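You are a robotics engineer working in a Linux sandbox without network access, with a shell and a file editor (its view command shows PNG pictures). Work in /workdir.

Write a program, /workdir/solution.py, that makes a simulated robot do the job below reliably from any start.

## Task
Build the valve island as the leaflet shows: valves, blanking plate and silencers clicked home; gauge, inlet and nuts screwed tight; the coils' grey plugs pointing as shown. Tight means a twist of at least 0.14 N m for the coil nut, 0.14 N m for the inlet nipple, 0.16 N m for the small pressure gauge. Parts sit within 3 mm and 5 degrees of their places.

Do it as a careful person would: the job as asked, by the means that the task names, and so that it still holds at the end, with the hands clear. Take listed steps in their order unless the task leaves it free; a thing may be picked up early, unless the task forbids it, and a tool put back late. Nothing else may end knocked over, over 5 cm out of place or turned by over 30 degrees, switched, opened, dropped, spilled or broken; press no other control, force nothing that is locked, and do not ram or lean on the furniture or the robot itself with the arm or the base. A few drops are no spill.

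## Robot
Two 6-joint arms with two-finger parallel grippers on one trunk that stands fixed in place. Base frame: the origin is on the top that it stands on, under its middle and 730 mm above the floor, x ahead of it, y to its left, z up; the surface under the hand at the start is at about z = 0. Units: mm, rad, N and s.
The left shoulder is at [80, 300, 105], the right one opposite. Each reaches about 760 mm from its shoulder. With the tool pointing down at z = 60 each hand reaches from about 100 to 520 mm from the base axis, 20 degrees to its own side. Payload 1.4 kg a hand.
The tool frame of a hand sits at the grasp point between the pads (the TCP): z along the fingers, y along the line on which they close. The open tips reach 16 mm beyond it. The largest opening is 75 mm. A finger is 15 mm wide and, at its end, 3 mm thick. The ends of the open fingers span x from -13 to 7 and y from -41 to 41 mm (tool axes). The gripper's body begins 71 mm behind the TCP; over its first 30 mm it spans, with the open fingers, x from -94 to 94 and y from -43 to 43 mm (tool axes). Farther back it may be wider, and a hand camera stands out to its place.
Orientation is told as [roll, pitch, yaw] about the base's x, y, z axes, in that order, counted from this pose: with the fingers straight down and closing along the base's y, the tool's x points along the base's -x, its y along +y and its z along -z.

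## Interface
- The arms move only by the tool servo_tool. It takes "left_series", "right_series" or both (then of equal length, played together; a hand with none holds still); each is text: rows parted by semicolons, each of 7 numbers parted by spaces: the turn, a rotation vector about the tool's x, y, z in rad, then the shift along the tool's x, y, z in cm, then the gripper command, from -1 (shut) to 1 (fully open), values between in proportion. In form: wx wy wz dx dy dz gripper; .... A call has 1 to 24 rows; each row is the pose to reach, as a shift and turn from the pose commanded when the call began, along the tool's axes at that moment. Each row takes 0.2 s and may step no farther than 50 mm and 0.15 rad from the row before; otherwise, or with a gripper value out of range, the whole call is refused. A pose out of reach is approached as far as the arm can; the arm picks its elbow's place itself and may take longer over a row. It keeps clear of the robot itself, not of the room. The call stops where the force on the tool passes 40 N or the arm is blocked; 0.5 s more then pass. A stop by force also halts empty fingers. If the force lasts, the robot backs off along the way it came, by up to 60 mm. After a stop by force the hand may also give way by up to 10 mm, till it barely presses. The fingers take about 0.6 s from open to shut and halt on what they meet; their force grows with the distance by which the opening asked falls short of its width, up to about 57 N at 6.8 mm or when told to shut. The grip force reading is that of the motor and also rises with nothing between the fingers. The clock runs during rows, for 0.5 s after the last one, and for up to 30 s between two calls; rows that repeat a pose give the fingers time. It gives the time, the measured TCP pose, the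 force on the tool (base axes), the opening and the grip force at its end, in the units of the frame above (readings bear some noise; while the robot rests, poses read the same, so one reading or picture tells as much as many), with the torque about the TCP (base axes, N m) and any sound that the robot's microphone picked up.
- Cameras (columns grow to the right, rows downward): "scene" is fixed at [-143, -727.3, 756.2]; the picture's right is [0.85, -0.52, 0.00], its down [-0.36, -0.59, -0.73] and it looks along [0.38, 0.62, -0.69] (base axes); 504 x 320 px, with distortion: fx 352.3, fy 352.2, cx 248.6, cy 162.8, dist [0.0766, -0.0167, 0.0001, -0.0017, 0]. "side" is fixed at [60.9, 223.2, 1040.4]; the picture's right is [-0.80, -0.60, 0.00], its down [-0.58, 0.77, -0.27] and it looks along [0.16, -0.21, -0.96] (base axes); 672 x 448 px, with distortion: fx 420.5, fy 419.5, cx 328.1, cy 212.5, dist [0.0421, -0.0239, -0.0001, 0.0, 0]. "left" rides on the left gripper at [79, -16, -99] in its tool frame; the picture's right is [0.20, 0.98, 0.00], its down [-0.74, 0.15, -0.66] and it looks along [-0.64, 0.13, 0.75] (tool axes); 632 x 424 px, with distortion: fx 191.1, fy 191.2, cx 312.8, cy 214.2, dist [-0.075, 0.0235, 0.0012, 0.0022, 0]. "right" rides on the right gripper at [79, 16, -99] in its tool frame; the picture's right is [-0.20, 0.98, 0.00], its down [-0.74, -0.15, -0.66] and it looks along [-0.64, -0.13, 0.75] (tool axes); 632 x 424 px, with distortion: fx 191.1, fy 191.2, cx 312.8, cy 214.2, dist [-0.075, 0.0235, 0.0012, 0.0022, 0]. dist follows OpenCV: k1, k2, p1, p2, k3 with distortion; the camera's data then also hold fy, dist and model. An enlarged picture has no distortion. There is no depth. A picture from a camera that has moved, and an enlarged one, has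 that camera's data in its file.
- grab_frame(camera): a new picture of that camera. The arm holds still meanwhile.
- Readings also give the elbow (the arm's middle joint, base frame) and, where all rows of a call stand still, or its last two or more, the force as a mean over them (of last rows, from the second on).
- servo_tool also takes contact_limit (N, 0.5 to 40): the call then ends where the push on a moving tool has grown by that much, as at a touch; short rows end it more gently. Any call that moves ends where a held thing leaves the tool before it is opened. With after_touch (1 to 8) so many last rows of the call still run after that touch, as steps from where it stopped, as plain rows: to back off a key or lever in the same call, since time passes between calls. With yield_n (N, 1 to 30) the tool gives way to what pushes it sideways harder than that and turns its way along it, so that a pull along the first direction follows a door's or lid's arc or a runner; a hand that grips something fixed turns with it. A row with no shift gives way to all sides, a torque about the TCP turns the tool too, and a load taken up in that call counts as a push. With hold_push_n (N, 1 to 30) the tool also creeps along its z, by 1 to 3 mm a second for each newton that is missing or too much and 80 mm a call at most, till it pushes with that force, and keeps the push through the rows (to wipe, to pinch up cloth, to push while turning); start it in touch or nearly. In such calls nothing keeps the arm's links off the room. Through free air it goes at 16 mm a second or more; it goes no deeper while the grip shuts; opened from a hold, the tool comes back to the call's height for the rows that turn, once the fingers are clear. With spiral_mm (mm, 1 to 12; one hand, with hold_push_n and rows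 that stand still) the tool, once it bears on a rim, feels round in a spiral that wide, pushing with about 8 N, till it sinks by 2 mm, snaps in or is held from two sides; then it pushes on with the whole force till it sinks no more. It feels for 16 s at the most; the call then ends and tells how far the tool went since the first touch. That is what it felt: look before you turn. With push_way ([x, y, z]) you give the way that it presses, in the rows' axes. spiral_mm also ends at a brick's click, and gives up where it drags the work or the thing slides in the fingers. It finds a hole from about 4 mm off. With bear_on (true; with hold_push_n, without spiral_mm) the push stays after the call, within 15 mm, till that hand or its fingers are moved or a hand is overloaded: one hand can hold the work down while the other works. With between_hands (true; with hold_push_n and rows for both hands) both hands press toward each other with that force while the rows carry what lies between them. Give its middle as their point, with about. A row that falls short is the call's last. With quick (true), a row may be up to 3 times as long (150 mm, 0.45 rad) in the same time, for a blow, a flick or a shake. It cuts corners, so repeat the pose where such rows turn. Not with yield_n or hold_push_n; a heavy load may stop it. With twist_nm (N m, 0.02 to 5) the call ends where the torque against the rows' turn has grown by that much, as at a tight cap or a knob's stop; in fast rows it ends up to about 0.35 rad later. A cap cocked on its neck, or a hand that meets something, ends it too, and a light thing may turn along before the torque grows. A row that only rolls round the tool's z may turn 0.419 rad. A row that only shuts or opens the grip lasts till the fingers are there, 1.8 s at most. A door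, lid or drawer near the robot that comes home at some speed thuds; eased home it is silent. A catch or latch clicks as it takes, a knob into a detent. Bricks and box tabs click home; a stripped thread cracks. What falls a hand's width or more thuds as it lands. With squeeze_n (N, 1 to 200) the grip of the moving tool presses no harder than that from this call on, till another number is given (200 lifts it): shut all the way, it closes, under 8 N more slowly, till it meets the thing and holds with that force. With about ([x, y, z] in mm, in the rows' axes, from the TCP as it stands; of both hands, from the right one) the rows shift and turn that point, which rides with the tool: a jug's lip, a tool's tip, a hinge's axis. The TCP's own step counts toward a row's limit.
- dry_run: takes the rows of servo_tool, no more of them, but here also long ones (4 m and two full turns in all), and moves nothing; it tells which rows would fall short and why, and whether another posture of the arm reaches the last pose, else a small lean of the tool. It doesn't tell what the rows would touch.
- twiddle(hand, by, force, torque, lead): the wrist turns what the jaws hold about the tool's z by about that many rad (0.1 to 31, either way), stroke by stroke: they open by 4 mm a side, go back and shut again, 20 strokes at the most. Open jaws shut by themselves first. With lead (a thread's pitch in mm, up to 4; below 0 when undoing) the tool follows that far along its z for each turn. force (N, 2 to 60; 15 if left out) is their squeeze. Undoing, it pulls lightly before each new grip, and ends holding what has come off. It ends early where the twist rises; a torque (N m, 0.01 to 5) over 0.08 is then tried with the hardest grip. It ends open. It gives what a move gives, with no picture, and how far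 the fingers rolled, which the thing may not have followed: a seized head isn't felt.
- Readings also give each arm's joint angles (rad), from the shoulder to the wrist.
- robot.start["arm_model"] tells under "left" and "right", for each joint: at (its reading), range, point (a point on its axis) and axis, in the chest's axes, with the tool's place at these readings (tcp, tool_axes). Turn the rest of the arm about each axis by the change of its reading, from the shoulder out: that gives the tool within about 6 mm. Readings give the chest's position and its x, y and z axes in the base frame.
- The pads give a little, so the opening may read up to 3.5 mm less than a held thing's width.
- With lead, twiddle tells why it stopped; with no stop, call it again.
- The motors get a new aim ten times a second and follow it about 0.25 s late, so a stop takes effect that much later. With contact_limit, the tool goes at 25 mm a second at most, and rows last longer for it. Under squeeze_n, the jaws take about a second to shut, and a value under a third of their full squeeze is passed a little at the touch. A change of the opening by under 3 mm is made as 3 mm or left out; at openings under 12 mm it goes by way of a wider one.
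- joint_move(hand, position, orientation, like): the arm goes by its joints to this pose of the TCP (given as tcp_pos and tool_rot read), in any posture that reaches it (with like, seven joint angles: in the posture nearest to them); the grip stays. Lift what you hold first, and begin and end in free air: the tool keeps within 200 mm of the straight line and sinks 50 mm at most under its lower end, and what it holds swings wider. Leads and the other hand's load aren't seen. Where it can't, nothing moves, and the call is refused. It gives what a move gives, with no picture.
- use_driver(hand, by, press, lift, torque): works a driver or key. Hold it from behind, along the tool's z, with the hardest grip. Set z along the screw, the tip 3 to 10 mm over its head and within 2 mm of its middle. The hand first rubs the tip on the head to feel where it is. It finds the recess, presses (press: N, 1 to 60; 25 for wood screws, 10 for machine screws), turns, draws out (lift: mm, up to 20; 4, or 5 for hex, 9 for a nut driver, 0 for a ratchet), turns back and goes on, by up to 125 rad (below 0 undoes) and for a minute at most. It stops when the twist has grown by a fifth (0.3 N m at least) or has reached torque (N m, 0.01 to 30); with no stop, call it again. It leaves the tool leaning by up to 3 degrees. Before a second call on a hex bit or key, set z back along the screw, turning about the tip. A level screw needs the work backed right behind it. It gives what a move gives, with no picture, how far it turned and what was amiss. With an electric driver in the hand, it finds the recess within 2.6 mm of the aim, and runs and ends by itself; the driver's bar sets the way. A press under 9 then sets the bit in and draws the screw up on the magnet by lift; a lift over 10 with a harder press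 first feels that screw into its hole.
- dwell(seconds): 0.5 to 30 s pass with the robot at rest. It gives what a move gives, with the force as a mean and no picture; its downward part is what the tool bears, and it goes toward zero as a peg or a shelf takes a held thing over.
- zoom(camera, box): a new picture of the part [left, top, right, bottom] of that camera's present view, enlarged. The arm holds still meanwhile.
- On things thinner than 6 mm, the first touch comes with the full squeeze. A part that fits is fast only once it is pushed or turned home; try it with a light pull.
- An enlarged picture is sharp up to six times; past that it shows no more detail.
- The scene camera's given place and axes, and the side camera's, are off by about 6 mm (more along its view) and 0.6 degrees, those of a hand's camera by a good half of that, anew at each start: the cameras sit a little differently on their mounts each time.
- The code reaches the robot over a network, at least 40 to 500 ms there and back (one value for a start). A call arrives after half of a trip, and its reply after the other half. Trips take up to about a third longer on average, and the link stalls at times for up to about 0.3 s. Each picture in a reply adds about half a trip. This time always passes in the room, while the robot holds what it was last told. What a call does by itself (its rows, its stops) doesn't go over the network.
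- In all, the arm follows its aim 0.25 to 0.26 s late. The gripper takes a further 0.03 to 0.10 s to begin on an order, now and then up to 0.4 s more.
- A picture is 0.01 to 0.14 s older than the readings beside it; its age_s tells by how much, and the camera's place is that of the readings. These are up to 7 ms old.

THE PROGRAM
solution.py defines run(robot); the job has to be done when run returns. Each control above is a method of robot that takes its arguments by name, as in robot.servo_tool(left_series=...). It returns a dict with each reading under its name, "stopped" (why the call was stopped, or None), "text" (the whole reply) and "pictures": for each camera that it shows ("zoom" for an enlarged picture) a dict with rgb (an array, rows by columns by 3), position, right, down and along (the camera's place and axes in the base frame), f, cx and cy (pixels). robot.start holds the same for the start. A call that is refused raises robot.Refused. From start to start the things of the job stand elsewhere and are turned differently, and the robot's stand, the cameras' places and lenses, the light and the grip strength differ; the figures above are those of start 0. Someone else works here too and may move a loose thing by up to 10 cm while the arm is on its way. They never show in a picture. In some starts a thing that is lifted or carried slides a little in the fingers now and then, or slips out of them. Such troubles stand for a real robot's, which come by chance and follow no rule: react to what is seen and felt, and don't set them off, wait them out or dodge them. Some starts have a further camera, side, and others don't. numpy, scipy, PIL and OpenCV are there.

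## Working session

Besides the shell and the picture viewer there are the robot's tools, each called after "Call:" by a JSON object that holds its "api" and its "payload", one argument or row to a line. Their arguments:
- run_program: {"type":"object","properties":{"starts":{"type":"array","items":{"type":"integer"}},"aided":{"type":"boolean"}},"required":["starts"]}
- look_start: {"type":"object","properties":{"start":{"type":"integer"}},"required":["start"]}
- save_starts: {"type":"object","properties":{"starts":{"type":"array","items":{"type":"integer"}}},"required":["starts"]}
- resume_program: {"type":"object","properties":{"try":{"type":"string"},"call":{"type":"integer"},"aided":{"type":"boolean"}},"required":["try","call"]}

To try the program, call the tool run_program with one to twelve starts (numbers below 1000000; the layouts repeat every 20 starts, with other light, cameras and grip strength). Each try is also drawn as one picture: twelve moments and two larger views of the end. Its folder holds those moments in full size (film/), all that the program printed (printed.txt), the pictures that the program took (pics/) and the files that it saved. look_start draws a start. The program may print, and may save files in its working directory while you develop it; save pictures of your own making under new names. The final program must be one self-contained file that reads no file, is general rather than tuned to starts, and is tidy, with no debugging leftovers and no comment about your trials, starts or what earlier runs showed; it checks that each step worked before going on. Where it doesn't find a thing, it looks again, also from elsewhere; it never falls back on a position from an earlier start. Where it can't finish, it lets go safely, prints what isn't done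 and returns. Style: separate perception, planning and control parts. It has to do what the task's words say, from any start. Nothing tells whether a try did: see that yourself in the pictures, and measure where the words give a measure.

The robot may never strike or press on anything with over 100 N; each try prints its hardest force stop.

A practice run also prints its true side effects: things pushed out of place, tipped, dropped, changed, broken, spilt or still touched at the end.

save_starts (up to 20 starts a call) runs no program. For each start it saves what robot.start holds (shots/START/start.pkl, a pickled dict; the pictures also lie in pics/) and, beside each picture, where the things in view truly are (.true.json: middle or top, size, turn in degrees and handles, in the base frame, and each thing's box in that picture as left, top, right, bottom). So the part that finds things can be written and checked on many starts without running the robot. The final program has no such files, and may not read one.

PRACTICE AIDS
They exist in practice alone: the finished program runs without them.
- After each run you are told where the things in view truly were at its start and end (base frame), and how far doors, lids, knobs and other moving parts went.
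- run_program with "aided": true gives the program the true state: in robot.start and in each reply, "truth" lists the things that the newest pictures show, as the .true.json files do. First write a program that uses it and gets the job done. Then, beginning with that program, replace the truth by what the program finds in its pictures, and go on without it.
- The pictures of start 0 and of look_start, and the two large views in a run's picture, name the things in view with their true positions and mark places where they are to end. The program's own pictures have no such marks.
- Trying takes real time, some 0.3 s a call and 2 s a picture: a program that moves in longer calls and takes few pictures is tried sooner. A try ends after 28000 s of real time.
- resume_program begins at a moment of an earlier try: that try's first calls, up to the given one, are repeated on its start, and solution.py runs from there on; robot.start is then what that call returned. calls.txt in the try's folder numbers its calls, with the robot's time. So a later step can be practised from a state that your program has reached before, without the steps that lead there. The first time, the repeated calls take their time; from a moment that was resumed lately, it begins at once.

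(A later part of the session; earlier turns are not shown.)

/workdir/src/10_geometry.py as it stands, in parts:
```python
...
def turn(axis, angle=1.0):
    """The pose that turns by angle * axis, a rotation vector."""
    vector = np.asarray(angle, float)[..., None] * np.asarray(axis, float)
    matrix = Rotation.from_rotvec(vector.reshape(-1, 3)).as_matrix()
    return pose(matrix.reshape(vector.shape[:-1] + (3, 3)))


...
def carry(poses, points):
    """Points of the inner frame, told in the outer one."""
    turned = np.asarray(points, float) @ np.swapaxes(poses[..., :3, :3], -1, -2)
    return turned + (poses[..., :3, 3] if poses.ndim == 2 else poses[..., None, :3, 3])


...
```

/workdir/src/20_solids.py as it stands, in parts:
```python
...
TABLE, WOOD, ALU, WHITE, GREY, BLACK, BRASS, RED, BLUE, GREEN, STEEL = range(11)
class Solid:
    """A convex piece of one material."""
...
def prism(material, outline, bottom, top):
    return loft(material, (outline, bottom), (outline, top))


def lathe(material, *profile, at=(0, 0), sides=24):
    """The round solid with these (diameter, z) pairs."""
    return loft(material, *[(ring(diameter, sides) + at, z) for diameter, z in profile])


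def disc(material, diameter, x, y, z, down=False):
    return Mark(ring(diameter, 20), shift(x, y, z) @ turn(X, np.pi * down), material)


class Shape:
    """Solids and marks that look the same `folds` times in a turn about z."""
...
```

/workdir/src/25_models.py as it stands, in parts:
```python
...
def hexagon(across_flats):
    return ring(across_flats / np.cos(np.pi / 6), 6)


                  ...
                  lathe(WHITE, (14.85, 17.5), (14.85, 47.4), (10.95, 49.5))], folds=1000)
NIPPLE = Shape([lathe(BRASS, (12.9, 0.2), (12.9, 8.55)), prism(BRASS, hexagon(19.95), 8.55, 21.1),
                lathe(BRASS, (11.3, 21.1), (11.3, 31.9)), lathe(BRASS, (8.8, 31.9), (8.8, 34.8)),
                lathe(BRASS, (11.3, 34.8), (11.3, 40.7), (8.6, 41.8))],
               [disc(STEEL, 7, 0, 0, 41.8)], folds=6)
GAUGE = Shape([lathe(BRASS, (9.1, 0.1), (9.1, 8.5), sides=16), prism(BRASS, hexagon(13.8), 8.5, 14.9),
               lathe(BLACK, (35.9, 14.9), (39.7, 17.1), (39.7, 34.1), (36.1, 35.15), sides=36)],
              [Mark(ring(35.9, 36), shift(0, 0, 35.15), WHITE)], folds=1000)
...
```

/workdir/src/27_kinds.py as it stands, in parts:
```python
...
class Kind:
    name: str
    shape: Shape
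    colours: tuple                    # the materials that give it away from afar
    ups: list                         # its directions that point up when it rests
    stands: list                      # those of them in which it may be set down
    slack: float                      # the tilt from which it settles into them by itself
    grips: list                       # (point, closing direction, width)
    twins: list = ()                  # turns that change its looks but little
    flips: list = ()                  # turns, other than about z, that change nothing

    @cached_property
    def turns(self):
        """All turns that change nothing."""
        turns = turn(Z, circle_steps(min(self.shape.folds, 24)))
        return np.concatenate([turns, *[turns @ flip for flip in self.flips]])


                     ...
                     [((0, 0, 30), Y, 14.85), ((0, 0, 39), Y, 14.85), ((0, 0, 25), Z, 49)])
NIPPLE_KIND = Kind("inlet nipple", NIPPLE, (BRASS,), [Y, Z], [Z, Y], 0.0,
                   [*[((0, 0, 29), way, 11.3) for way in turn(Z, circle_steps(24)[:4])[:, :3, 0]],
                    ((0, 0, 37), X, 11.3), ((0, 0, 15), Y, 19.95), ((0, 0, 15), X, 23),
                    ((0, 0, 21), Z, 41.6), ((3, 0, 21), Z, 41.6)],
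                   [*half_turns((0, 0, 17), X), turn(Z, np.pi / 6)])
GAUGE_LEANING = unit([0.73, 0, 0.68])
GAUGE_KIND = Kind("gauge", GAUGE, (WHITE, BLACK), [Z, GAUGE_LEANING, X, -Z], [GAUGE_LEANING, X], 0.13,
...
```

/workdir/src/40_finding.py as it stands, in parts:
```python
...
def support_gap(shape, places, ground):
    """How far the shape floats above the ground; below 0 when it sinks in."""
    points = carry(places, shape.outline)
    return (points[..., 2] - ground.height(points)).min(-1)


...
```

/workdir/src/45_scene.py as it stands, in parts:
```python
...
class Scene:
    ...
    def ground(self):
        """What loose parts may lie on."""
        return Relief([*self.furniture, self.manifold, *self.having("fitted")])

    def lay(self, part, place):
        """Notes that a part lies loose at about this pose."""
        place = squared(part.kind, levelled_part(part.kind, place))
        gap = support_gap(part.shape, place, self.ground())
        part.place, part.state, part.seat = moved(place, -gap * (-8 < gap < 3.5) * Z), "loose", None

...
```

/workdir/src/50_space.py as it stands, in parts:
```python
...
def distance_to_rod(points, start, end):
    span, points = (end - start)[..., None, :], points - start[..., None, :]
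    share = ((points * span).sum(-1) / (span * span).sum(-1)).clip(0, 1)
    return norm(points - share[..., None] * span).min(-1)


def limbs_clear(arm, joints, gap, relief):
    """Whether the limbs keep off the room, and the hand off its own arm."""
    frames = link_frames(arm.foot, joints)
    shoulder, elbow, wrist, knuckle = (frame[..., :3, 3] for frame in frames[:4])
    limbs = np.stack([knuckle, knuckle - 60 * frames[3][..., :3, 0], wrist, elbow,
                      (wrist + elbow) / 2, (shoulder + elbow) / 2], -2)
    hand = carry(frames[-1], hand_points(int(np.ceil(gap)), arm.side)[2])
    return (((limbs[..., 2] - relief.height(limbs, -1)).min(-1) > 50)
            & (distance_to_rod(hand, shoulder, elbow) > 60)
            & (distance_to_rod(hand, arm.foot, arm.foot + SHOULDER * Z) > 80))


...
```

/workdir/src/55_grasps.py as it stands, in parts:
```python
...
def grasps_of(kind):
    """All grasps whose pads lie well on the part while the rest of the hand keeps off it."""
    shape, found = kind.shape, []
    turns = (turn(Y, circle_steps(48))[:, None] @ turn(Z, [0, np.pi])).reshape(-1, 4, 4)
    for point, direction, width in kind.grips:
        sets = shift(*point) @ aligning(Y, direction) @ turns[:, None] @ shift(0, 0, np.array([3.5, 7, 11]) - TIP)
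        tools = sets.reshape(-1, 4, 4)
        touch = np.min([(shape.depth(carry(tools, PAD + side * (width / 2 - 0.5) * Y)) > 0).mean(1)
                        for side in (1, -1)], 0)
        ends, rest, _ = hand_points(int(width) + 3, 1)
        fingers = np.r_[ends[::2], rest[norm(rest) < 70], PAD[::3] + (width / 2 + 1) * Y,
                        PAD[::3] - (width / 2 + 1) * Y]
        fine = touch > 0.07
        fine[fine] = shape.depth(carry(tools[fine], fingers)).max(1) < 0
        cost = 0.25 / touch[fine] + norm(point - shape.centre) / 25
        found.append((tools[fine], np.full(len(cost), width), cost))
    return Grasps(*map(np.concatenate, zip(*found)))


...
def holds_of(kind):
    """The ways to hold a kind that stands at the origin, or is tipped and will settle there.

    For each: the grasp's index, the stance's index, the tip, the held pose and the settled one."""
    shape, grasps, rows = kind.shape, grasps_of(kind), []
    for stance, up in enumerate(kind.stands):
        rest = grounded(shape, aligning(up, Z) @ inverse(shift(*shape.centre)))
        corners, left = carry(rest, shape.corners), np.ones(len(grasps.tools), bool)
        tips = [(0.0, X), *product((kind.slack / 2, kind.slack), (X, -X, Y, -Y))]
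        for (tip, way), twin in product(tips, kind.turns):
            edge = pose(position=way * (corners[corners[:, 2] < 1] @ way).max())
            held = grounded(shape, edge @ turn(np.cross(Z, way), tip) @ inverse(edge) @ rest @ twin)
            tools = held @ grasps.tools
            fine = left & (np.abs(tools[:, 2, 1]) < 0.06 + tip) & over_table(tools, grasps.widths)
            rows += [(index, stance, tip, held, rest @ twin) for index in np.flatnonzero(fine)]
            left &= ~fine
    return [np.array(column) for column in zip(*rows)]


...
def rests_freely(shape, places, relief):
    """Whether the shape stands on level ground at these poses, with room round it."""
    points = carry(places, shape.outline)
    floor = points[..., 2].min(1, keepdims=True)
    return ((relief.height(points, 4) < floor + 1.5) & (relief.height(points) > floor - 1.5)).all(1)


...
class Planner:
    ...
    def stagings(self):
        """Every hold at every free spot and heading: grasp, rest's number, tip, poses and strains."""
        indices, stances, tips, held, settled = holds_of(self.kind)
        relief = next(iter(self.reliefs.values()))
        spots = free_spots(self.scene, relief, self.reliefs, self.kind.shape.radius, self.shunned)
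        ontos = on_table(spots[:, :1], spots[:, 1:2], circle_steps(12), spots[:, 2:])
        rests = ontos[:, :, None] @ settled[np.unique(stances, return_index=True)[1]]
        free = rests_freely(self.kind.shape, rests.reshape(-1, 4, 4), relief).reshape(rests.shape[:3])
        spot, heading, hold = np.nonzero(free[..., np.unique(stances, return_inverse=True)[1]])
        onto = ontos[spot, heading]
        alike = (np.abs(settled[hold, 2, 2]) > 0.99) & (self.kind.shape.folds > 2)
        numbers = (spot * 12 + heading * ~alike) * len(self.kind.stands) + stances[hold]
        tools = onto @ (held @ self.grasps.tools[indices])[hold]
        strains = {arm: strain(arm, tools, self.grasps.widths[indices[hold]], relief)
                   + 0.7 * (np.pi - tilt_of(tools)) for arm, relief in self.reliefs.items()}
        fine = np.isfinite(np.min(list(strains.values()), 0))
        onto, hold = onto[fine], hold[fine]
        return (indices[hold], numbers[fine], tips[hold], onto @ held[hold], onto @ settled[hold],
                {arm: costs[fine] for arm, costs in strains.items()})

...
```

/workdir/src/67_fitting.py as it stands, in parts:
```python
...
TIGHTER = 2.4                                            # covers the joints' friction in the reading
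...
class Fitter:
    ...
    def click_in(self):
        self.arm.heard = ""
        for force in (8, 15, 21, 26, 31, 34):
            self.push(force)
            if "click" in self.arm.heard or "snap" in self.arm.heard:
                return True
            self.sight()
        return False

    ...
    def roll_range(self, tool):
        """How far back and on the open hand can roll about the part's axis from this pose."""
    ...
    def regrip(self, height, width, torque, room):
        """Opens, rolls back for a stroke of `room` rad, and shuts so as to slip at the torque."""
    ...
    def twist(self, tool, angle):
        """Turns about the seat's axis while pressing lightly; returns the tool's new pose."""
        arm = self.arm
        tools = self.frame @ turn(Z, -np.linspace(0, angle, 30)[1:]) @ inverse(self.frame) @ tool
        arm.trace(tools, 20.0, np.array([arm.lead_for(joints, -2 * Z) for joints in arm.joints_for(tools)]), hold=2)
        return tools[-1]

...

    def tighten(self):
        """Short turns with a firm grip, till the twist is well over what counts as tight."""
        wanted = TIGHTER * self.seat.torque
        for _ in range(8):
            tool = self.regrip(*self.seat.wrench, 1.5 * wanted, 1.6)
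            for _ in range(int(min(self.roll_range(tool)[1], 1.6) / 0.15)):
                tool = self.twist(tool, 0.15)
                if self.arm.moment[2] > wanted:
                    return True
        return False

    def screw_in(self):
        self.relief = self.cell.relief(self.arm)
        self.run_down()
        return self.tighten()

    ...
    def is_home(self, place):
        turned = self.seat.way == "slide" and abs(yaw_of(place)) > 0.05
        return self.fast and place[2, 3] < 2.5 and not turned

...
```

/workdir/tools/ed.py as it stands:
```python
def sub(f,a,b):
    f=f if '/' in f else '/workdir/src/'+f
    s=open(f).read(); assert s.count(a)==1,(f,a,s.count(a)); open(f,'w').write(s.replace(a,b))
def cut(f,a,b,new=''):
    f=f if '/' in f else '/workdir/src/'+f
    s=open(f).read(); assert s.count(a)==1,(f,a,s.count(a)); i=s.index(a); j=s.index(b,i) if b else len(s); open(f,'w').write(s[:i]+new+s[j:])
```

```bash
cd /workdir && cat src/10_geometry.py && cat dev/log.py dev/x.py dev/res.sh dev/e8.py dev/pt.py
```

```text
# ======================================================================================
# Geometry: poses
# ======================================================================================

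X, Y, Z = np.eye(3)


def norm(vectors):
    return np.linalg.norm(vectors, axis=-1)


def unit(vectors):
    vectors = np.asarray(vectors, float)
    return vectors / np.maximum(norm(vectors), 1e-12)[..., None]


def pose(rotation=np.eye(3), position=(0, 0, 0)):
    rotation, position = np.asarray(rotation, float), np.asarray(position, float)
    result = np.zeros(np.broadcast_shapes(rotation.shape[:-2], position.shape[:-1]) + (4, 4))
    result[..., :3, :3], result[..., :3, 3], result[..., 3, 3] = rotation, position, 1
    return result


def shift(x, y, z):
    return pose(position=np.stack(np.broadcast_arrays(x, y, z), -1))


def turn(axis, angle=1.0):
    """The pose that turns by angle * axis, a rotation vector."""
    vector = np.asarray(angle, float)[..., None] * np.asarray(axis, float)
    matrix = Rotation.from_rotvec(vector.reshape(-1, 3)).as_matrix()
    return pose(matrix.reshape(vector.shape[:-1] + (3, 3)))


def inverse(poses):
    back = np.swapaxes(poses[..., :3, :3], -1, -2)
    return pose(back, -(back @ poses[..., :3, 3:])[..., 0])


def carry(poses, points):
    """Points of the inner frame, told in the outer one."""
    turned = np.asarray(points, float) @ np.swapaxes(poses[..., :3, :3], -1, -2)
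    return turned + (poses[..., :3, 3] if poses.ndim == 2 else poses[..., None, :3, 3])


def as_step(poses):
    """Six numbers for a pose: its shift, then its rotation vector."""
    vector = Rotation.from_matrix(poses[..., :3, :3].reshape(-1, 3, 3)).as_rotvec()
    return np.concatenate([poses[..., :3, 3], vector.reshape(poses.shape[:-2] + (3,))], -1)


def as_pose(steps):
    steps = np.asarray(steps, float)
    return pose(position=steps[..., :3]) @ turn(steps[..., 3:])


def between(first, second):
    return as_step(inverse(first) @ second)


def moved(poses, vector):
    """The poses shifted along the outer frame's axes."""
    return pose(position=vector) @ poses


def on_table(x, y, yaw, z=0.0):
    return shift(x, y, z) @ turn(Z, yaw)


def yaw_of(poses):
    return np.arctan2(poses[..., 1, 0], poses[..., 0, 0])


def tilt_of(poses):
    return np.arccos(np.clip(poses[..., 2, 2], -1, 1))


def aligning(first, second):
    """The shortest turn that takes one direction into the other."""
    first, second = unit(first), unit(second)
    axis = np.cross(first, second)
    if norm(axis) < 1e-6:
        axis = np.cross(first, X if abs(first[0]) < 0.9 else Y)
    return turn(unit(axis), np.arccos(np.clip(first @ second, -1, 1)))


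def circle_steps(count):
    return 2 * np.pi * np.arange(count) / count


def sphere_points(count):
    z = 1 - (2 * np.arange(count) + 1) / count
    angle = np.arange(count) * np.pi * (3 - np.sqrt(5))
    return np.c_[np.sqrt(1 - z * z)[:, None] * np.c_[np.cos(angle), np.sin(angle)], z]


# ======================================================================================
# Geometry: the arms
# ======================================================================================

# Joints, alike for both arms: heading, shoulder, elbow, wrist pitch, wrist yaw, roll.
SHOULDER = np.array([20.0, 0, 105])
UPPER_ARM = np.array([0.0, 0, 264])
FOREARM = np.array([-60.0, 0, 245])
WRIST = np.array([0.0, 0, 74])
HAND = np.array([44.0, 0, 166.25])
LINKS = [(Z, SHOULDER), (Y, UPPER_ARM), (Y, FOREARM), (Y, WRIST), (X, np.zeros(3)), (Z, HAND)]
JOINT_LOW = np.array([-2.5, -1.53, 0.04, -1.535, -1.53, -2.055])
JOINT_HIGH = np.array([2.5, 2.05, 3.05, 1.535, 1.53, 2.055])
TOOL_DOWN = turn(Y, np.pi)


def link_frames(foot, joints):
    """The frame at the far end of each link; the last one is the tool's."""
    frames = [pose(position=foot)]
    for index, (axis, link) in enumerate(LINKS):
        frames.append(frames[-1] @ turn(axis, joints[..., index]) @ pose(position=link))
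    return frames[1:]


def forward(foot, joints):
    return link_frames(foot, joints)[-1]


def backward(foot, tools):
    """Joints for tool poses, with the elbow up; NaN where the arm is too short."""
    wrist = tools[..., :3, 3] - tools[..., :3, :3] @ HAND - foot
    heading = np.arctan2(wrist[..., 1], wrist[..., 0])
    local = turn(Z, -heading) @ tools
    pitch = np.arctan2(local[..., 0, 2], local[..., 2, 2]) % (2 * np.pi)
    side = -np.arcsin(np.clip(local[..., 1, 2], -1, 1))
    roll = np.arctan2(local[..., 1, 0], local[..., 1, 1])
    out = np.hypot(wrist[..., 0], wrist[..., 1]) - SHOULDER[0] - WRIST[2] * np.sin(pitch)
    up = wrist[..., 2] - SHOULDER[2] - WRIST[2] * np.cos(pitch)
    upper, fore = norm(UPPER_ARM), norm(FOREARM)
    cosine = (out ** 2 + up ** 2 - upper ** 2 - fore ** 2) / (2 * upper * fore)
    bend = np.arccos(np.where(np.abs(cosine) < 1, cosine, np.nan))
    shoulder = np.arctan2(out, up) - np.arctan2(fore * np.sin(bend), upper + fore * np.cos(bend))
    elbow = bend - np.arctan2(FOREARM[0], FOREARM[2])
    return np.stack([heading, shoulder, elbow, pitch - shoulder - elbow, side, roll], -1)


def jacobian(foot, joints):
    """The tool's motion in base axes (shift, then turn) for each joint's."""
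    frames = link_frames(foot, joints)
    origins = [np.asarray(foot)] + [frame[:3, 3] for frame in frames[:-1]]
    axes = np.array([frame[:3, :3] @ axis for frame, (axis, _) in zip(frames, LINKS)])
    return np.r_[np.cross(axes, frames[-1][:3, 3] - origins).T, axes.T]


def joint_margin(joints):
    """How far the joints are from their nearest limit; below 0 when out of reach."""
    return np.nan_to_num(np.minimum(joints - JOINT_LOW, JOINT_HIGH - joints).min(-1), nan=-1.0)
import pickle, time, os, sys
sys.path.insert(0,'/workdir/tools')
import builtins as _b
T0=time.time(); NCALL=[0]; LOG=[]
def print(*a,**k):
    with open('log.txt','a') as f: _b.print(*[str(x).replace('np.float64','').replace('array','') for x in a],**k,file=f)
np.set_printoptions(precision=2,suppress=True,linewidth=190)
class Counted:
    def __init__(s,r): s._r=r; s.start=r.start; s.Refused=r.Refused
    def __getattr__(s,n):
        def f(**k):
            NCALL[0]+=1; return getattr(s._r,n)(**k)
        return f
_shoot=Arm.shoot
def shoot(self,*a,**k):
    P=_shoot(self,*a,**k); P.n=NCALL[0]
    d=dict(P.data); d['rgb']=cv2.imencode('.jpg',P.rgb[...,::-1],[1,95])[1]
    LOG.append(dict(n=P.n,by=sys._getframe(1).f_code.co_name,hand=self.hand,pic=d,joints=P.joints,gap=self.gap,camera=P.camera,gains=self.gains,mount=self.mount)); return P
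Arm.shoot=shoot
def dump(name='pics.pkl'): pickle.dump(LOG,open(name,'wb'))
def kname(t): return t.kind.name if t.kind else {id(MANIFOLD):'MANIFOLD',id(VALVE_BOARD):'VALVE_BOARD',id(FITTINGS_BOARD):'FITTINGS_BOARD',id(LEAFLET):'LEAFLET',id(TABLE_TOP):'TABLE_TOP'}[id(t.shape)]
def save_state(cell,name):
    sc=cell.scene; th=lambda t:t and (kname(t),t.place,t.state,SEATS.index(t.seat) if t.seat else None)
    pickle.dump(dict(n=NCALL[0],arms=[{k:v for k,v in vars(a).items() if k not in('robot',)} for a in cell.arms],boards=[th(b) for b in sc.boards],leaflet=th(sc.leaflet),table=th(sc.table),manifold=th(sc.manifold),parts=[th(p) for p in sc.parts],clutter=sc.clutter),open(name+'.st','wb'))
    open('states.txt','a').write('state %s call %d\n'%(name,NCALL[0]))
def load_state(robot,f):
    D=pickle.load(open(f,'rb')); C_=globals().get('_Cell',Cell); cell=C_.__new__(C_); cell.arms=[]; NCALL[0]=D['n']
    for d in D['arms']: a=Arm.__new__(Arm); vars(a).update(d); a.robot=robot; cell.arms.append(a)
    sc=cell.scene=Scene(cell.arms); K={k.name:k for k in NEEDED}
    th=lambda t:t and (Thing(K[t[0]].shape,t[1],K[t[0]],t[2],None if t[3] is None else SEATS[t[3]]) if t[0] in K else Thing(globals()[t[0]],t[1]))
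    sc.boards=[th(b) for b in D['boards']]; sc.leaflet,sc.table,sc.manifold=th(D['leaflet']),th(D['table']),th(D['manifold']); sc.parts=[th(p) for p in D['parts']]; sc.clutter=D['clutter']; sc.unexplored=[]
    return cell
def start_no(): return int(os.getcwd().split('start')[-1].split('_')[0])
def mid(p): return carry(p.place,(p.shape.corners.min(0)+p.shape.corners.max(0))/2)
def check_found(sc):
    from truth import truth
    used=set(); E=[]
    for t in truth(start_no()%20):
        if max(t['size'])>100: continue
        c=[p for p in sc.parts if p.kind.name.split()[-1] in t['name'].split()[-1] and norm(mid(p)-t['centre'])<14]
        if not c: print('   MISS',t['name'],t['centre'],t['tilt']); continue
        p=c[0]; used.add(id(p)); dt=np.degrees(tilt_of(p.place))-t['tilt']; E.append(mid(p)-t['centre'])
        if p.kind is NUT_KIND: dt=min(abs(dt),abs(180-np.degrees(tilt_of(p.place))-t['tilt']))
        if abs(dt)>8: print('   TILT',t['name'],t['centre'],t['tilt'],round(dt))
    for p in sc.parts:
        if id(p) not in used: print('   FALSE',p.kind.name,mid(p))
    print('   found',len(sc.parts),'err',np.mean(E,0),np.abs(E-np.mean(E,0)).max(0))
def show(tag,P,things):
    im=np.ascontiguousarray(P.rgb[...,::-1])
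    for n,(sh,place) in enumerate(things):
        C=inverse(P.camera)@place; Q=carry(C,sh.points[sh.visible_edges(inverse(C)[:3,3])]); Q=Q[Q[:,2]>10]
        for u,v in P.pixels(Q):
            if abs(u)<5000 and abs(v)<5000: cv2.circle(im,(int(round(u*16)),int(round(v*16))),12,((255,0,255),(0,255,255),(255,255,0))[min(n,2)],-1,cv2.LINE_AA,4)
    os.makedirs('s',exist_ok=True); cv2.imwrite('s/%04d_%s.jpg'%(P.n,tag),im)
def said(r):
    import re
    return ' | '.join(l for l in r['text'].split('\n') if not re.match(r'(time_s|left_|right_|chest)',l))[:300]

import re
TW=[]
def flush():
    if TW: print('   ',' '.join(TW)); TW.clear()
def heard(arm):
    t=' | '.join(l for l in arm.reply['text'].split('\n') if not re.match(r'(time_s|left_|right_|chest|stops so far|(left|right) joints allow)',l)); return t[:120]
def wrap(cls,name,after,before=None):
    f=cls[name] if isinstance(cls,dict) else getattr(cls,name)
    def g(*a,**k):
        b=before and before(*a); r=f(*a,**k); after(r,b,*a); return r
    if isinstance(cls,dict): cls[name]=g
    else: setattr(cls,name,g)
G_=globals()
def _play(r,b,arm,rows):
    h=heard(arm)
    if h.strip(): TW.append('<%d %s>'%(NCALL[0],h))
wrap(Arm,'play',_play)
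def _refit(f,b,sc,part,pictures,*a):
    if len(pictures)==1: show('refit',pictures[0],[(part.shape,f.place)]); TW.append('refit %.2f %.2f d%.1f'%(f.share,f.colour,part.shape.apart(part.place,f.place)))
wrap(Scene,'refit',_refit)
def _seated(f,b,sc,part,P):
    show('seated',P,[(part.shape,f.place)]); s=between(sc.manifold.place@part.seat.centred,f.place); TW.append('seated %.2f %.2f z%.1f yaw%.1f'%(f.share,f.colour,s[2],np.degrees(s[5])))
wrap(Scene,'fit_seated',_seated)
def _fi(f,b,sc,P):
    show('sight',P,[*sc.having('held'),(sc.island,f.place)])
    if f.share<.6: TW.append('ISLAND %.2f'%f.share)
wrap(Scene,'fit_island',_fi)
def _held(f,b,part,tool,P,*a):
    d=norm(carry(f.place,part.shape.centre)-part.centre); a=np.degrees(norm(between(part.place,f.place)[3:]))
    if f.share<.55 or d>4 or a>4: TW.append('HELD %.2f d%.1f a%.0f'%(f.share,d,a)); show('held',P,[(part.shape,f.place)])
wrap(G_,'fit_held',_held)
wrap(Fitter,'sight',lambda r,b,F:TW.append('(%.1f %.1f %.1f)'%tuple(r)))
wrap(Fitter,'push',lambda r,b,F,f:TW.append('p%d'%f))
wrap(Fitter,'twist',lambda r,b,F,t,a:TW.append(('%.1f:'%a if a>.16 else '')+'%d'%(100*F.arm.moment[2])))
wrap(Fitter,'run_down',lambda r,b,F:TW.append('|'))
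wrap(Handler,'close_on',lambda r,b,H,m,p:TW.append('gap%.1f'%m.arm.gap))
def _perf(J,m):
    flush(); print('[%d t%d]'%(NCALL[0],time.time()-T0),m.part.kind.name,m.arm.hand[0],'SEAT' if m.seat else 'stage %s'%m.rest[:3,3].round(),'c%.0f w%.0f'%(m.cost,m.width),np.degrees([np.pi-tilt_of(m.part.place@m.grasp),np.pi-tilt_of(m.goal@m.grasp)]).round(),m.part.centre.round()); return m.seat
def _perfd(r,b,J,m):
    flush(); dump()
    save_state(J.cell,'s%d'%SEATS.index(m.seat) if m.seat and r else 'm%d'%NCALL[0])
wrap(Job,'perform',_perfd,_perf)
wrap(Handler,'recover',lambda *a:0,lambda *a:flush())
wrap(Cell,'search',lambda r,b,c,*a:print('  searched [%d]'%NCALL[0],a and np.round(a[0]),'missing',[k.name for k in c.scene.missing()]))
def _sl(r,b,H,s):
    flush(); m=H.scene.manifold.place; print('slid',s.arm.hand[0],s.path[0][:2,3].round(),round(np.degrees(yaw_of(s.path[0]))),'->',s.path[-1][:2,3].round(),round(np.degrees(yaw_of(s.path[-1]))),'got',m[:2,3].round(),round(np.degrees(yaw_of(m))))
wrap(Handler,'slide_manifold',_sl)
wrap(Job,'berth_manifold',lambda r,b,J:save_state(J.cell,'b%d'%NCALL[0]))
wrap(Cell,'explore',lambda r,b,c:(check_found(c.scene),save_state(c,'a')))
_go=Cell.go
def go(self,arm,joints,relief,load=None):
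    try: return _go(self,arm,joints,relief,load)
    except Setback as e:
        flush(); print('  GO FAILED',e,arm.hand,arm.aim,joints,'by',sys._getframe(1).f_code.co_name); save_state(self,'go%d'%NCALL[0]); pickle.dump((arm.hand,joints,load),open('go%d.pkl'%NCALL[0],'wb')); raise
Cell.go=go
_run=run
def run(robot):
    try: _run(Counted(robot))
    except Exception as e:
        import traceback; flush(); print(traceback.format_exc()[-900:])
    finally: flush(); dump(); print('END',NCALL[0],'t',round(time.time()-T0),'cpu',round(time.process_time()),'mb',__import__('resource').getrusage(0).ru_maxrss>>10)
# usage: res.sh 022_start30 s2 [more pairs]  -> builds the resume program and tells the call numbers
cd /workdir; : > dev/state.txt
while [ $# -gt 1 ]; do s=${1##*start}; echo "${s%%_*} /workdir/runs/$1/$2.st" >> dev/state.txt; echo $1 $(grep -h "state $2 " runs/$1/*.txt | tail -1); shift 2; done
python build.py dev/log.py dev/x.py dev/e8.py
_Cell=Cell
def Cell(robot):
    f=dict(l.split() for l in open('/workdir/dev/state.txt'))[str(start_no())]; cell=load_state(robot,f); cell.explore=lambda:0
    if cell.scene.having('fitted') or '/b' in f[-9:]: Job.berth_manifold=(lambda f,n=[0]:lambda J:(n.append(1),len(n)>2 and f(J)))(Job.berth_manifold)
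    return cell
"""offline planner test on saved states"""
import sys; sys.path[:0]=['dev']
from D import *
exec(open('dev/log.py').read().replace("def print(","def _print("))
def state(f):
    cell=load_state(None,sorted(glob.glob(f'runs/*_start{f}/a.st'))[-1] if f.isdigit() else f); sc=cell.scene
    for p in sc.having('loose'): sc.lay(p,p.place)
    return cell
if __name__=='__main__':
  for f in sys.argv[1:]:
    cell=state(f); sc=cell.scene; t0=time.time(); J=Job(cell); out=[]
    def perform(m):
        out.append('%s%s%.0f'%(m.part.kind.name.split()[-1][:3],m.arm.hand[0].upper() if m.seat else '-'+m.arm.hand[0],m.cost)); sc.lay(m.part,m.rest)
        if m.seat: m.part.state='fitted'; m.part.seat=m.seat; m.part.place=m.rest
        return True
    def slide(s): sc.move_manifold(s.path[-1]); out.append('slide%s(%.0f %.0f %.0f)'%(s.arm.hand[0],*s.path[-1][:2,3],np.degrees(yaw_of(s.path[-1]))))
    J.perform=perform; J.handler.slide_manifold=slide; cell.search=lambda *a:out.append('SEARCH'); cell.explore=lambda:0
    try: J.build()
    except Stuck as e: out.append('STUCK '+str(e)); save_state(cell,f'/tmp/f_{f[-3:]}_{SEATS.index(sc.empty_seats()[0])}')
    print(f,' '.join(out),'t%.0f'%(time.time()-t0))
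```

```bash
cd /workdir && cat src/40_finding.py && sed -n 95,190p src/20_solids.py
```

```text
# ======================================================================================
# Perception: finding the table, the boards, the leaflet and the manifold
# ======================================================================================

def grid_of(*axes):
    return np.stack(np.meshgrid(*axes, indexing="ij"), -1)


@cache
def haloed(shape, width=20):
    """The shape's big pieces with a strip of bare table round them."""
    (x0, y0, _), (x1, y1, _) = shape.corners.min(0) - width, shape.corners.max(0) + width
    return Shape([solid for solid in shape.solids if solid.radius > 15]
                 + [prism(TABLE, rectangle(x0, x1, y0, y1), -1, 0)], spacing=100)


def find_flat(shape, seeds, pictures, turns=(0,)):
    """The best fit of a big thing that stands on the table near one of the seeds."""
    def lifted(places):
        return shape.radius * ((places[:, 2, 3] / 15) ** 2 + (tilt_of(places) / 0.06) ** 2)

    rounds = [(80, 2, 1), (20, 24, 1), (6, 60, 0.5), (3, 100, 0.25)]
    places, _ = climb(haloed(shape), seeds, pictures, rounds, np.repeat([10, 0.06], 3), lifted)
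    fits = [fit_edges(shape, place @ turn(Z, angle), pictures, (10, 6, 3, 1.5, 0.7), information(30, 0.1))
            for place in places for angle in turns]
    return max(fits, key=lambda fit: fit.matched - EDGE_CHANCE * fit.length)


def seeds_on_table(xs, ys, yaws):
    return on_table(*grid_of(xs, ys, yaws).reshape(-1, 3).T)


def find_manifold(picture, near=None, shape=MANIFOLD):
    """Anywhere between the arms, or near where it is thought to be."""
    if near is None:
        seeds = seeds_on_table(np.arange(170, 431, 30), np.arange(-190, 131, 30), circle_steps(20)[:10])
        fit = find_flat(shape, seeds, [picture], (0, np.pi))
    else:
        fit = fit_edges(shape, near, [picture], (6, 3, 1.5, 0.7), information(30, 0.1))
        if fit.share < 0.7:
            seeds = near @ as_pose(RANDOM.normal(size=(100, 6)) * [15, 15, 5, 0.02, 0.02, 0.05])
            fit = max(fit, find_flat(shape, seeds, [picture]), key=lambda fit: fit.share)
    if fit.share < 0.75:
        fits = [fit_edges(shape, fit.place @ shift(x, 0, 0), [picture], (6, 3, 1.5, 0.7), information(30, 0.1))
                for x in np.arange(-84, 85, 14)]
        fit = max(fit, *fits, key=lambda fit: fit.matched - 0.5 * fit.length)
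    return fit_edges(shape, fit.place, [picture], (0.7, 0.4), information(30, 0.1))


def levelled(place):
    return on_table(*place[:2, 3], yaw_of(place))


def find_board(side, pictures):
    seeds = seeds_on_table(np.arange(220, 441, 30), side * np.arange(160, 501, 30), (-0.2, 0, 0.2))
    fits = {shape: find_flat(shape, seeds, pictures) for shape in (VALVE_BOARD, FITTINGS_BOARD)}
    shape = max(fits, key=lambda shape: fits[shape].matched - 0.5 * fits[shape].length)
    return Thing(shape, levelled(fits[shape].place)) if fits[shape].share > 0.5 else None


def find_leaflet(pictures):
    seeds = seeds_on_table(np.arange(380, 621, 30), np.arange(-240, 201, 40), (-0.15, 0, 0.15))
    fit = find_flat(LEAFLET, seeds, pictures)
    return Thing(LEAFLET, levelled(fit.place)) if fit.share > 0.45 else None


def find_table(boards, pictures):
    """The table's pose, told by the middle of its far edge; the boards lie about its middle."""
    x, y, _ = np.mean([board.place[:3, 3] for board in boards], 0)
    start, prior = shift(x + TABLE_DEPTH / 2 - 10, y + 20, 0), information([20, 20, 2], [0.003, 0.003, 0.01])
    fits = [fit_edges(TABLE_TOP, start @ shift(0, aside, 0), pictures, (12, 8, 4, 3), prior, expected=start)
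            for aside in (-20, 0, 20)]
    return Thing(TABLE_TOP, levelled(max(fits, key=lambda fit: fit.share).place))


# ======================================================================================
# Perception: finding the parts
# ======================================================================================

def best_views(pictures, point, radius, count, others=()):
    """Sharp pictures of a point from unlike sides."""
    around = point + radius * np.r_[np.eye(3), -np.eye(3)[:2], np.zeros((1, 3))]
    sights, worth = np.array([unit(picture.camera[:3, 3] - point) for picture in pictures]), []
    for picture in pictures:
        local = carry(inverse(picture.camera), around)
        _, seen = picture.evidence(local, np.full(len(around), STEEL))
        for shape, place in others:
            back = inverse(place)
            seen &= ~shape.hides(carry(back, around), carry(back, picture.camera[:3, 3]), -3)
        worth.append((seen.mean() > 0.6) * seen.mean() ** 2 * picture.focal / norm(local[-1]))
    worth, chosen = np.array(worth), []
    while len(chosen) < count and worth.max() > 0:
        chosen.append(worth.argmax())
        worth = worth * np.minimum(norm(sights - sights[chosen[-1]]) / 0.6, 1)
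    return [pictures[index] for index in chosen]


def support_gap(shape, places, ground):
    """How far the shape floats above the ground; below 0 when it sinks in."""
    points = carry(places, shape.outline)
    return (points[..., 2] - ground.height(points)).min(-1)


def judge(shape, fit, pictures):
    """Adds the colours' verdict to a fit of edges."""
    distances = [norm(picture.camera[:3, 3] - carry(fit.place, shape.centre)) for picture in pictures]
    right, seen = np.sum([colour_support(shape, fit.place[None], picture, distance)
                          for picture, distance in zip(pictures, distances)], 0)[:, 0]
    fit.colour = right / max(seen, 1.0)
    fit.score = (right + 10 * (fit.matched - EDGE_CHANCE * fit.length)) / len(pictures)
    return fit


def fit_part(kind, starts, pictures, others=(), widths=(2.5, 1.3, 0.7), twins=True):
    """The best fit from these poses, and from the look-alike turns of that one."""
    def fit(start, bands):
        found = fit_edges(kind.shape, start, pictures, bands, information(5, 0.15), others)
        return judge(kind.shape, found, pictures)

    best = max((fit(start, widths) for start in starts), key=lambda fit: fit.score)
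    if twins and kind.twins:
        turned = [best.place, *[best.place @ twin for twin in kind.twins]]
        best = max((fit(start, (1.3, *widths[-1:] * 2)) for start in turned), key=lambda fit: fit.score)
    return best


@cache
def attitudes(kind, rest=None):
    """Unlike turns about the kind's centre: those of one way of resting, or else any."""
    period = 2 * np.pi / min(kind.shape.folds, 12)
    ups = [up for up in sphere_points(26 * min(kind.shape.folds, 3))
           if np.arctan2(up[1], up[0]) % (2 * np.pi) < period] if rest is None else [kind.ups[rest]]
    turns = turn(Z, circle_steps(12)) @ np.array([aligning(up, Z) for up in ups])[:, None]
    turns = turns.reshape(-1, 4, 4) @ inverse(shift(*kind.shape.centre))
    return turns[kind.shape.unlike(turns, 0.2 * kind.shape.radius, 400)]


def search_part(kind, spot, pictures, ground, others=()):
    """The best fit of a kind, at rest or leaning, that lies about a spot of the table."""
    def dropped(turns):
        places = moved(turns, [*spot[:2], 0])
        return moved(places, -support_gap(shape, places, ground)[:, None] * Z)

    def unlikely(places):
        return shape.radius * np.clip(np.abs(support_gap(shape, places, ground)) - 3, 0, 12)

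    shape, reach = kind.shape, 2 + kind.shape.radius / 10
    searches = [climb(shape, dropped(attitudes(kind, rest)), pictures,
                      [(6, 24, 1.6), (3, 30, 0.8), (1, 50, 0.3)], np.array([reach, reach, 1, 0, 0, 0.15]), unlikely)
                for rest in range(len(kind.ups))]
    searches.append(climb(shape, dropped(attitudes(kind)), pictures,
                          [(30, 8, 1.6), (10, 24, 1), (5, 50, 0.6), (3, 60, 0.3)], np.repeat([reach, 0.15], 3), unlikely))
    places, scores = map(np.concatenate, zip(*searches))
    if scores.max() < 0.25 * shape.looks[2].mean():
        return Fit(places[0])
    return fit_part(kind, places[scores > 0.6 * scores.max()], pictures, others)


def believable(fit):
    return fit.colour > 0.3 and fit.share > 0.42 and fit.colour + 2 * fit.share > 1.55


def certain(fit):
    return fit.colour > 0.15 and fit.share > 0.55 and fit.colour + 2 * fit.share > 1.8


class ColourMap:
    """For each cell of the table: how much the pictures speak for each material above it."""

    CELL = 4.0

    def __init__(self, pictures, ground, low, high):
        self.cells = grid_of(*[np.arange(a, b, self.CELL) for a, b in zip(low, high)], [0.0])[:, :, 0]
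        self.cells[..., 2] = ground.height(self.cells)
        self.levels = {height: self.gather(pictures, height) for height in (4, 10, 24)}

    def gather(self, pictures, height):
        points = (self.cells + height * Z).reshape(-1, 3)
        sums, counts = np.zeros((STEEL, len(points))), np.zeros(len(points))
        for picture in pictures:
            local = carry(inverse(picture.camera), points)
            inside = np.flatnonzero(picture.holds(picture.pixels(local)) & (local[:, 2] > 20))
            odds, seen = picture.evidence(local[inside], np.arange(STEEL)[:, None])
            sums[:, inside] += odds
            counts[inside] += seen
        self.views = counts.reshape(self.cells.shape[:2])
        return (sums / np.maximum(counts, 1.5)).reshape(STEEL, *self.cells.shape[:2])

    def peaks(self, materials, count):
        """The spots where these materials show most."""
        odds = np.max([cv2.GaussianBlur(self.levels[height][material], (0, 0), 1.2)
                       for height in (10, 24) for material in materials], 0)
        odds = cv2.GaussianBlur(odds, (0, 0), 1.0) - 9 * (self.cells[..., 2] > 95)
        tops = (odds == cv2.dilate(odds, np.ones((7, 7)))) & (odds > -0.35)
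        return self.cells[tops][np.argsort(-odds[tops])[:count]]

    def clutter(self):
        """The cells that show neither table nor board."""
        bare = self.levels[4][[TABLE, WOOD]].max(0)
        return self.cells[(bare < -0.1) & np.isin(self.cells[..., 2].round(), (0, BOARD_TOP))]


def overlap(first, second):
    """The share of the smaller thing that lies within the other."""
    small, big = sorted((first, second), key=lambda thing: thing.shape.radius)
    if norm(small.centre - big.centre) > small.shape.radius + big.shape.radius:
        return 0.0
    points = small.shape.centre + 0.7 * (small.shape.outline - small.shape.centre)
    return (big.shape.depth(carry(inverse(big.place) @ small.place, points)) > -1).mean()


def find_parts(wanted, pictures, colours, ground, known):
    """The best fits for the wanted {kind: number} that keep out of the known things."""
    found = []
    for kind, number in wanted.items():
        for spot in colours.peaks(kind.colours, 2 * number + 2 + 8 * (BLACK in kind.colours)):
            taken = [thing for thing, fit in found if fit.share > 0.6 and fit.colour > 0.65]
            if any(thing.shape.depth(carry(inverse(thing.place), [spot + 10 * Z]))[0] > 0
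                   for thing in [*known, *taken] if thing.kind or thing.shape is FOOT_PLATE):
                continue
            near = [thing for thing in [*known, *taken] if norm(thing.centre - spot) < thing.shape.radius + 60]
            views = best_views(pictures, spot + 12 * Z, 12, 4, near)
            fit = views and search_part(kind, spot, views, ground, near)
            if fit and believable(fit):
                found.append((Thing(kind.shape, fit.place, kind), fit))
    chosen = []
    for thing, fit in sorted(found, key=lambda pair: -pair[1].score * pair[1].share ** 2):
        if (sum(other.kind is thing.kind for other in chosen) < wanted[thing.kind]
                and all(overlap(thing, other) < 0.2 for other in [*known, *chosen] if other.kind)):
            chosen.append(thing)
    return chosen
        self.solids, self.marks, self.folds = solids, marks, folds
        self.corners = np.concatenate([solid.corners for solid in solids])
        volumes = [solid.volume for solid in solids]
        self.centre = np.average([solid.centre for solid in solids], 0, volumes)
        self.radius = norm(self.corners - self.centre).max()
        edges = np.array([edge for piece in [*solids, *marks] for edge in piece.edges])
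        spans = edges[:, 1] - edges[:, 0]
        self.counts = np.ceil(norm(spans) / spacing).astype(int) if counts is None else counts
        owner = np.repeat(np.arange(len(edges)), self.counts)
        share = np.concatenate([(np.arange(count) + 0.5) / count for count in self.counts])
        self.points = edges[owner, 0] + share[:, None] * spans[owner]
        self.tangents, self.lengths = unit(spans)[owner], (norm(spans) / self.counts)[owner]
        self.sides = edges[owner, 2:]
        bend = (self.sides[:, 0] * self.sides[:, 1]).sum(1)
        self.rounded = (bend > 0.9) & (bend < 0.9999)

    def hides(self, points, eye, grown=-0.15):
        hidden = np.zeros(len(points), bool)
        for solid in self.solids:
            hidden[~hidden] = solid.hides(points[~hidden], eye, grown)
        return hidden

    def depth(self, points):
        return np.max([solid.depth(points) for solid in self.solids], 0)

    def apart(self, first, second):
        """About how far the shape's points lie apart at two poses, look-alike turns aside."""
        change = inverse(first) @ second
        twist = np.arctan2(change[..., 1, 0] - change[..., 0, 1], change[..., 0, 0] + change[..., 1, 1])
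        period = 2 * np.pi / self.folds
        angle = np.hypot(tilt_of(change), (twist + period / 2) % period - period / 2)
        centre = change[..., :3, :3] @ self.centre + change[..., :3, 3]
        return np.hypot(norm(centre - self.centre), 0.7 * self.radius * angle)

    def nearest(self, place, other):
        """The look-alike turn of a pose that is nearest to the other."""
        change = inverse(place) @ other
        twist, period = np.arctan2(change[1, 0] - change[0, 1], change[0, 0] + change[1, 1]), 2 * np.pi / self.folds
        return place @ turn(Z, period * np.rint(twist / period))

    def unlike(self, places, distance, count):
        """The first poses that lie this far from all before them."""
        chosen, left = [], np.arange(len(places))
        while len(left) and len(chosen) < count:
            chosen.append(left[0])
            left = left[self.apart(places[left[0]], places[left]) > distance]
        return chosen

    def visible_edges(self, eye):
        facing = (self.sides * unit(eye - self.points)[:, None]).sum(2)
        shown = np.flatnonzero(np.where(self.rounded, facing.prod(1) < 0, facing.max(1) > 0.08))
        return shown[~self.hides(self.points[shown], eye)]

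    def surface(self, count):
        """Evenly spread surface points, their normals and materials, and the area of each."""
        triangles = np.concatenate([solid.triangles for solid in self.solids])
        normals = np.concatenate([solid.normals for solid in self.solids])
        materials = np.concatenate([[s.material] * len(s.triangles) for s in self.solids])
        areas = norm(np.cross(*np.swapaxes(triangles[:, 1:] - triangles[:, :1], 0, 1))) / 2
        chosen = np.searchsorted(areas.cumsum(), (np.arange(count) + 0.5) / count * areas.sum())
        u, v = (np.arange(count)[:, None] * [0.754877666, 0.569840291] % 1).T
        shares = np.c_[1 - np.sqrt(u), np.sqrt(u) * (1 - v), np.sqrt(u) * v]
        points, materials = (shares[..., None] * triangles[chosen]).sum(1), materials[chosen]
        for mark in self.marks:
            materials[mark.covers(points)] = mark.material
        return points, normals[chosen], materials, areas.sum() / count

    @cached_property
    def outline(self):
        """Few points that span the shape: its hull's corners and some of its surface."""
        corners = self.corners[ConvexHull(self.corners).vertices]
        return np.r_[corners[::1 + len(corners) // 40], self.surface(30)[0]]

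    @cached_property
    def looks(self):
        """For each of SIGHTS: points spread over what is seen, their materials, its area."""
        points, normals, materials, area = self.surface(2500)
        seen, areas = [], []
        for sight in self.SIGHTS:
            weights = (normals @ sight).clip(0)
            front = np.flatnonzero(weights)
            lifted = points[front] + 0.3 * normals[front]
            weights[front[self.hides(lifted, self.centre + 200 * sight)]] = 0
            spread = (np.arange(self.SEEN_POINTS) + 0.5) / self.SEEN_POINTS * weights.sum()
            seen.append(np.searchsorted(weights.cumsum(), spread))
            areas.append(weights.sum() * area)
        seen = np.array(seen)
        return points[seen].astype(np.float32), materials[seen], np.array(areas)


def joined(pieces):
    """One shape of several (shape, pose)."""
    return Shape([Solid(carry(place, solid.corners), solid.material)
                  for shape, place in pieces for solid in shape.solids],
                 [Mark(mark.outline, place @ mark.place, mark.material)
                  for shape, place in pieces for mark in shape.marks], spacing=2.0)
```

```bash
cd /workdir && cat > /tmp/e.py <<'EOF'
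from ed import *
sub('src/25_models.py','''NIPPLE = Shape([lathe(BRASS, (12.9, 0.2), (12.9, 8.55)), prism(BRASS, hexagon(19.95), 8.55, 21.1),
                lathe(BRASS, (11.3, 21.1), (11.3, 31.9)), lathe(BRASS, (8.8, 31.9), (8.8, 34.8)),
                lathe(BRASS, (11.3, 34.8), (11.3, 40.7), (8.6, 41.8))],
               [disc(STEEL, 7, 0, 0, 41.8)], folds=6)
''','''NIPPLE = Shape([lathe(BRASS, (12.9, 0.2), (12.9, 8.55)), prism(BRASS, hexagon(19.95), 8.55, 21.1),
                lathe(BRASS, (11.3, 21.1), (11.3, 31.9)), lathe(BRASS, (8.8, 31.9), (8.8, 34.8)),
                lathe(BRASS, (11.3, 34.8), (11.3, 40.7), (8.6, 41.8))],
               [disc(STEEL, 7, 0, 0, 41.8)], folds=6)
NIPPLE_BODY = Shape([Solid(carry(turn(Z, np.pi / 6), solid.corners), BRASS) for solid in NIPPLE.solids])
''')
sub('src/27_kinds.py','''    flips: list = ()                  # turns, other than about z, that change nothing
''','''    flips: list = ()                  # turns, other than about z, that change nothing
    body: Shape = None                # what bears on table and pads, if not the shape as it looks

    def __post_init__(self):
        self.body = self.body or self.shape
''')
sub('src/27_kinds.py','''NIPPLE_KIND = Kind("inlet nipple", NIPPLE, (BRASS,), [Y, Z], [Z, Y], 0.0,''','''NIPPLE_KIND = Kind("inlet nipple", NIPPLE, (BRASS,), [X, Z], [Z, X], 0.0,''')
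sub('src/27_kinds.py','''                    ((0, 0, 37), X, 11.3), ((0, 0, 15), Y, 19.95), ((0, 0, 15), X, 23),
''','''                    ((0, 0, 37), Y, 11.3), ((0, 0, 15), X, 19.95),
''')
sub('src/27_kinds.py','''turn(Z, np.pi / 6)])
GAUGE_LEANING''','''turn(Z, np.pi / 6)], body=NIPPLE_BODY)
GAUGE_LEANING''')
sub('src/55_grasps.py','shape, found = kind.shape, []','shape, found = kind.body, []')
sub('src/55_grasps.py','shape, grasps, rows = kind.shape, grasps_of(kind), []','shape, grasps, rows = kind.body, grasps_of(kind), []')
sub('src/55_grasps.py','rests_freely(self.kind.shape,','rests_freely(self.kind.body,')
sub('src/45_scene.py','gap = support_gap(part.shape, place, self.ground())','gap = support_gap(part.kind.body, place, self.ground())')
sub('src/50_space.py','''    """Whether the limbs keep off the room, and the hand off its own arm."""''','''    """Whether the limbs keep off the room, the hand off its arm, the wrist off the foot's axis."""''')
sub('src/50_space.py','''            & (distance_to_rod(hand, shoulder, elbow) > 60)
''','''            & (((knuckle - arm.foot) * frames[0][..., :3, 0]).sum(-1) > 70)
            & (distance_to_rod(hand, shoulder, elbow) > 60)
''')
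sub('src/67_fitting.py','(8, 15, 21, 26, 31, 34)','(8, 15, 21, 26, 29, 31)')
sub('src/67_fitting.py','''        return self.fast and place[2, 3] < 2.5 and not turned''','''        return self.fast and place[2, 3] < (5 if self.seat.way == "click" else 2.5) and not turned''')
cut('src/67_fitting.py','    def tighten(self):','    def screw_in(self):','''    def tighten(self):
        """Short turns with an ever firmer grip, till the twist is well over what counts as tight."""
        wanted, most = TIGHTER * self.seat.torque, 0.0
        for firmness in np.minimum(0.9 + 0.3 * np.arange(8), 2):
            tool = self.regrip(*self.seat.wrench, firmness * wanted, 1.2)
            for _ in range(int(min(self.roll_range(tool)[1], 1.2) / 0.1)):
                tool = self.twist(tool, 0.1)
                most = max(most, self.arm.moment[2])
                if most > wanted:
                    return True
        return most > 0.7 * wanted

''')
EOF
cat tools/ed.py; PYTHONPATH=tools python /tmp/e.py && grep -n "silencer" -A3 runs/025_start38/log.txt | cut -c1-700 | tail -24
```

```text
def sub(f,a,b):
    f=f if '/' in f else '/workdir/src/'+f
    s=open(f).read(); assert s.count(a)==1,(f,a,s.count(a)); open(f,'w').write(s.replace(a,b))
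def cut(f,a,b,new=''):
    f=f if '/' in f else '/workdir/src/'+f
    s=open(f).read(); assert s.count(a)==1,(f,a,s.count(a)); i=s.index(a); j=s.index(b,i) if b else len(s); open(f,'w').write(s[:i]+new+s[j:])
16:[418 t556] silencer r SEAT c6 w15 [53. 38.] [ 373. -458.   16.]
17-    refit 0.86 0.60 d1.8 gap13.4 (-3.6 0.1 20.7) (-0.3 -0.4 3.5) p8 (-0.3 -0.4 3.4) p15 (-0.3 -0.3 3.1) <437 heard: snap> p21 seated 0.82 0.12 z1.9 yaw1.2
18:[441 t580] silencer r stage [ 237. -179.    8.] c10 w15 [15. 15.] [ 548. -313.    7.]
19-    refit 0.92 0.97 d3.0 gap13.4 HELD 0.79 d4.2 a1
20:[456 t591] silencer l SEAT c4 w15 [45. 45.] [ 220. -150.    7.]
21:silencer: the silencer lies otherwise than thought
22-    refit 0.86 0.65 d7.7
23:[460 t596] silencer l SEAT c3 w15 [45. 45.] [ 215. -154.   11.]
24-    refit 0.86 0.63 d1.3 gap13.4 HELD 0.61 d1.8 a4 (2.0 -0.3 21.2) (-2.0 4.7 13.0) (0.5 -4.6 12.4) (0.2 0.3 12.1) (0.6 -0.2 12.0) HELD 0.77 d3.1 a9 (-0.5 -7.8 13.9) (-0.4 10.6 14.2) (0.2 -0.7 6.1) p8 (0.0 -0.8 3.3) <499 heard: snap> p15 seated 0.82 0.03 z1.6 yaw0.6
25-[503 t654] blue valve l stage [ 360. -180.   -0.] c8 w58 [52. 38.] [301. 152.  21.]
26-    refit 0.79 0.89 d1.8 gap57.6 HELD 0.74 d4.3 a1
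```

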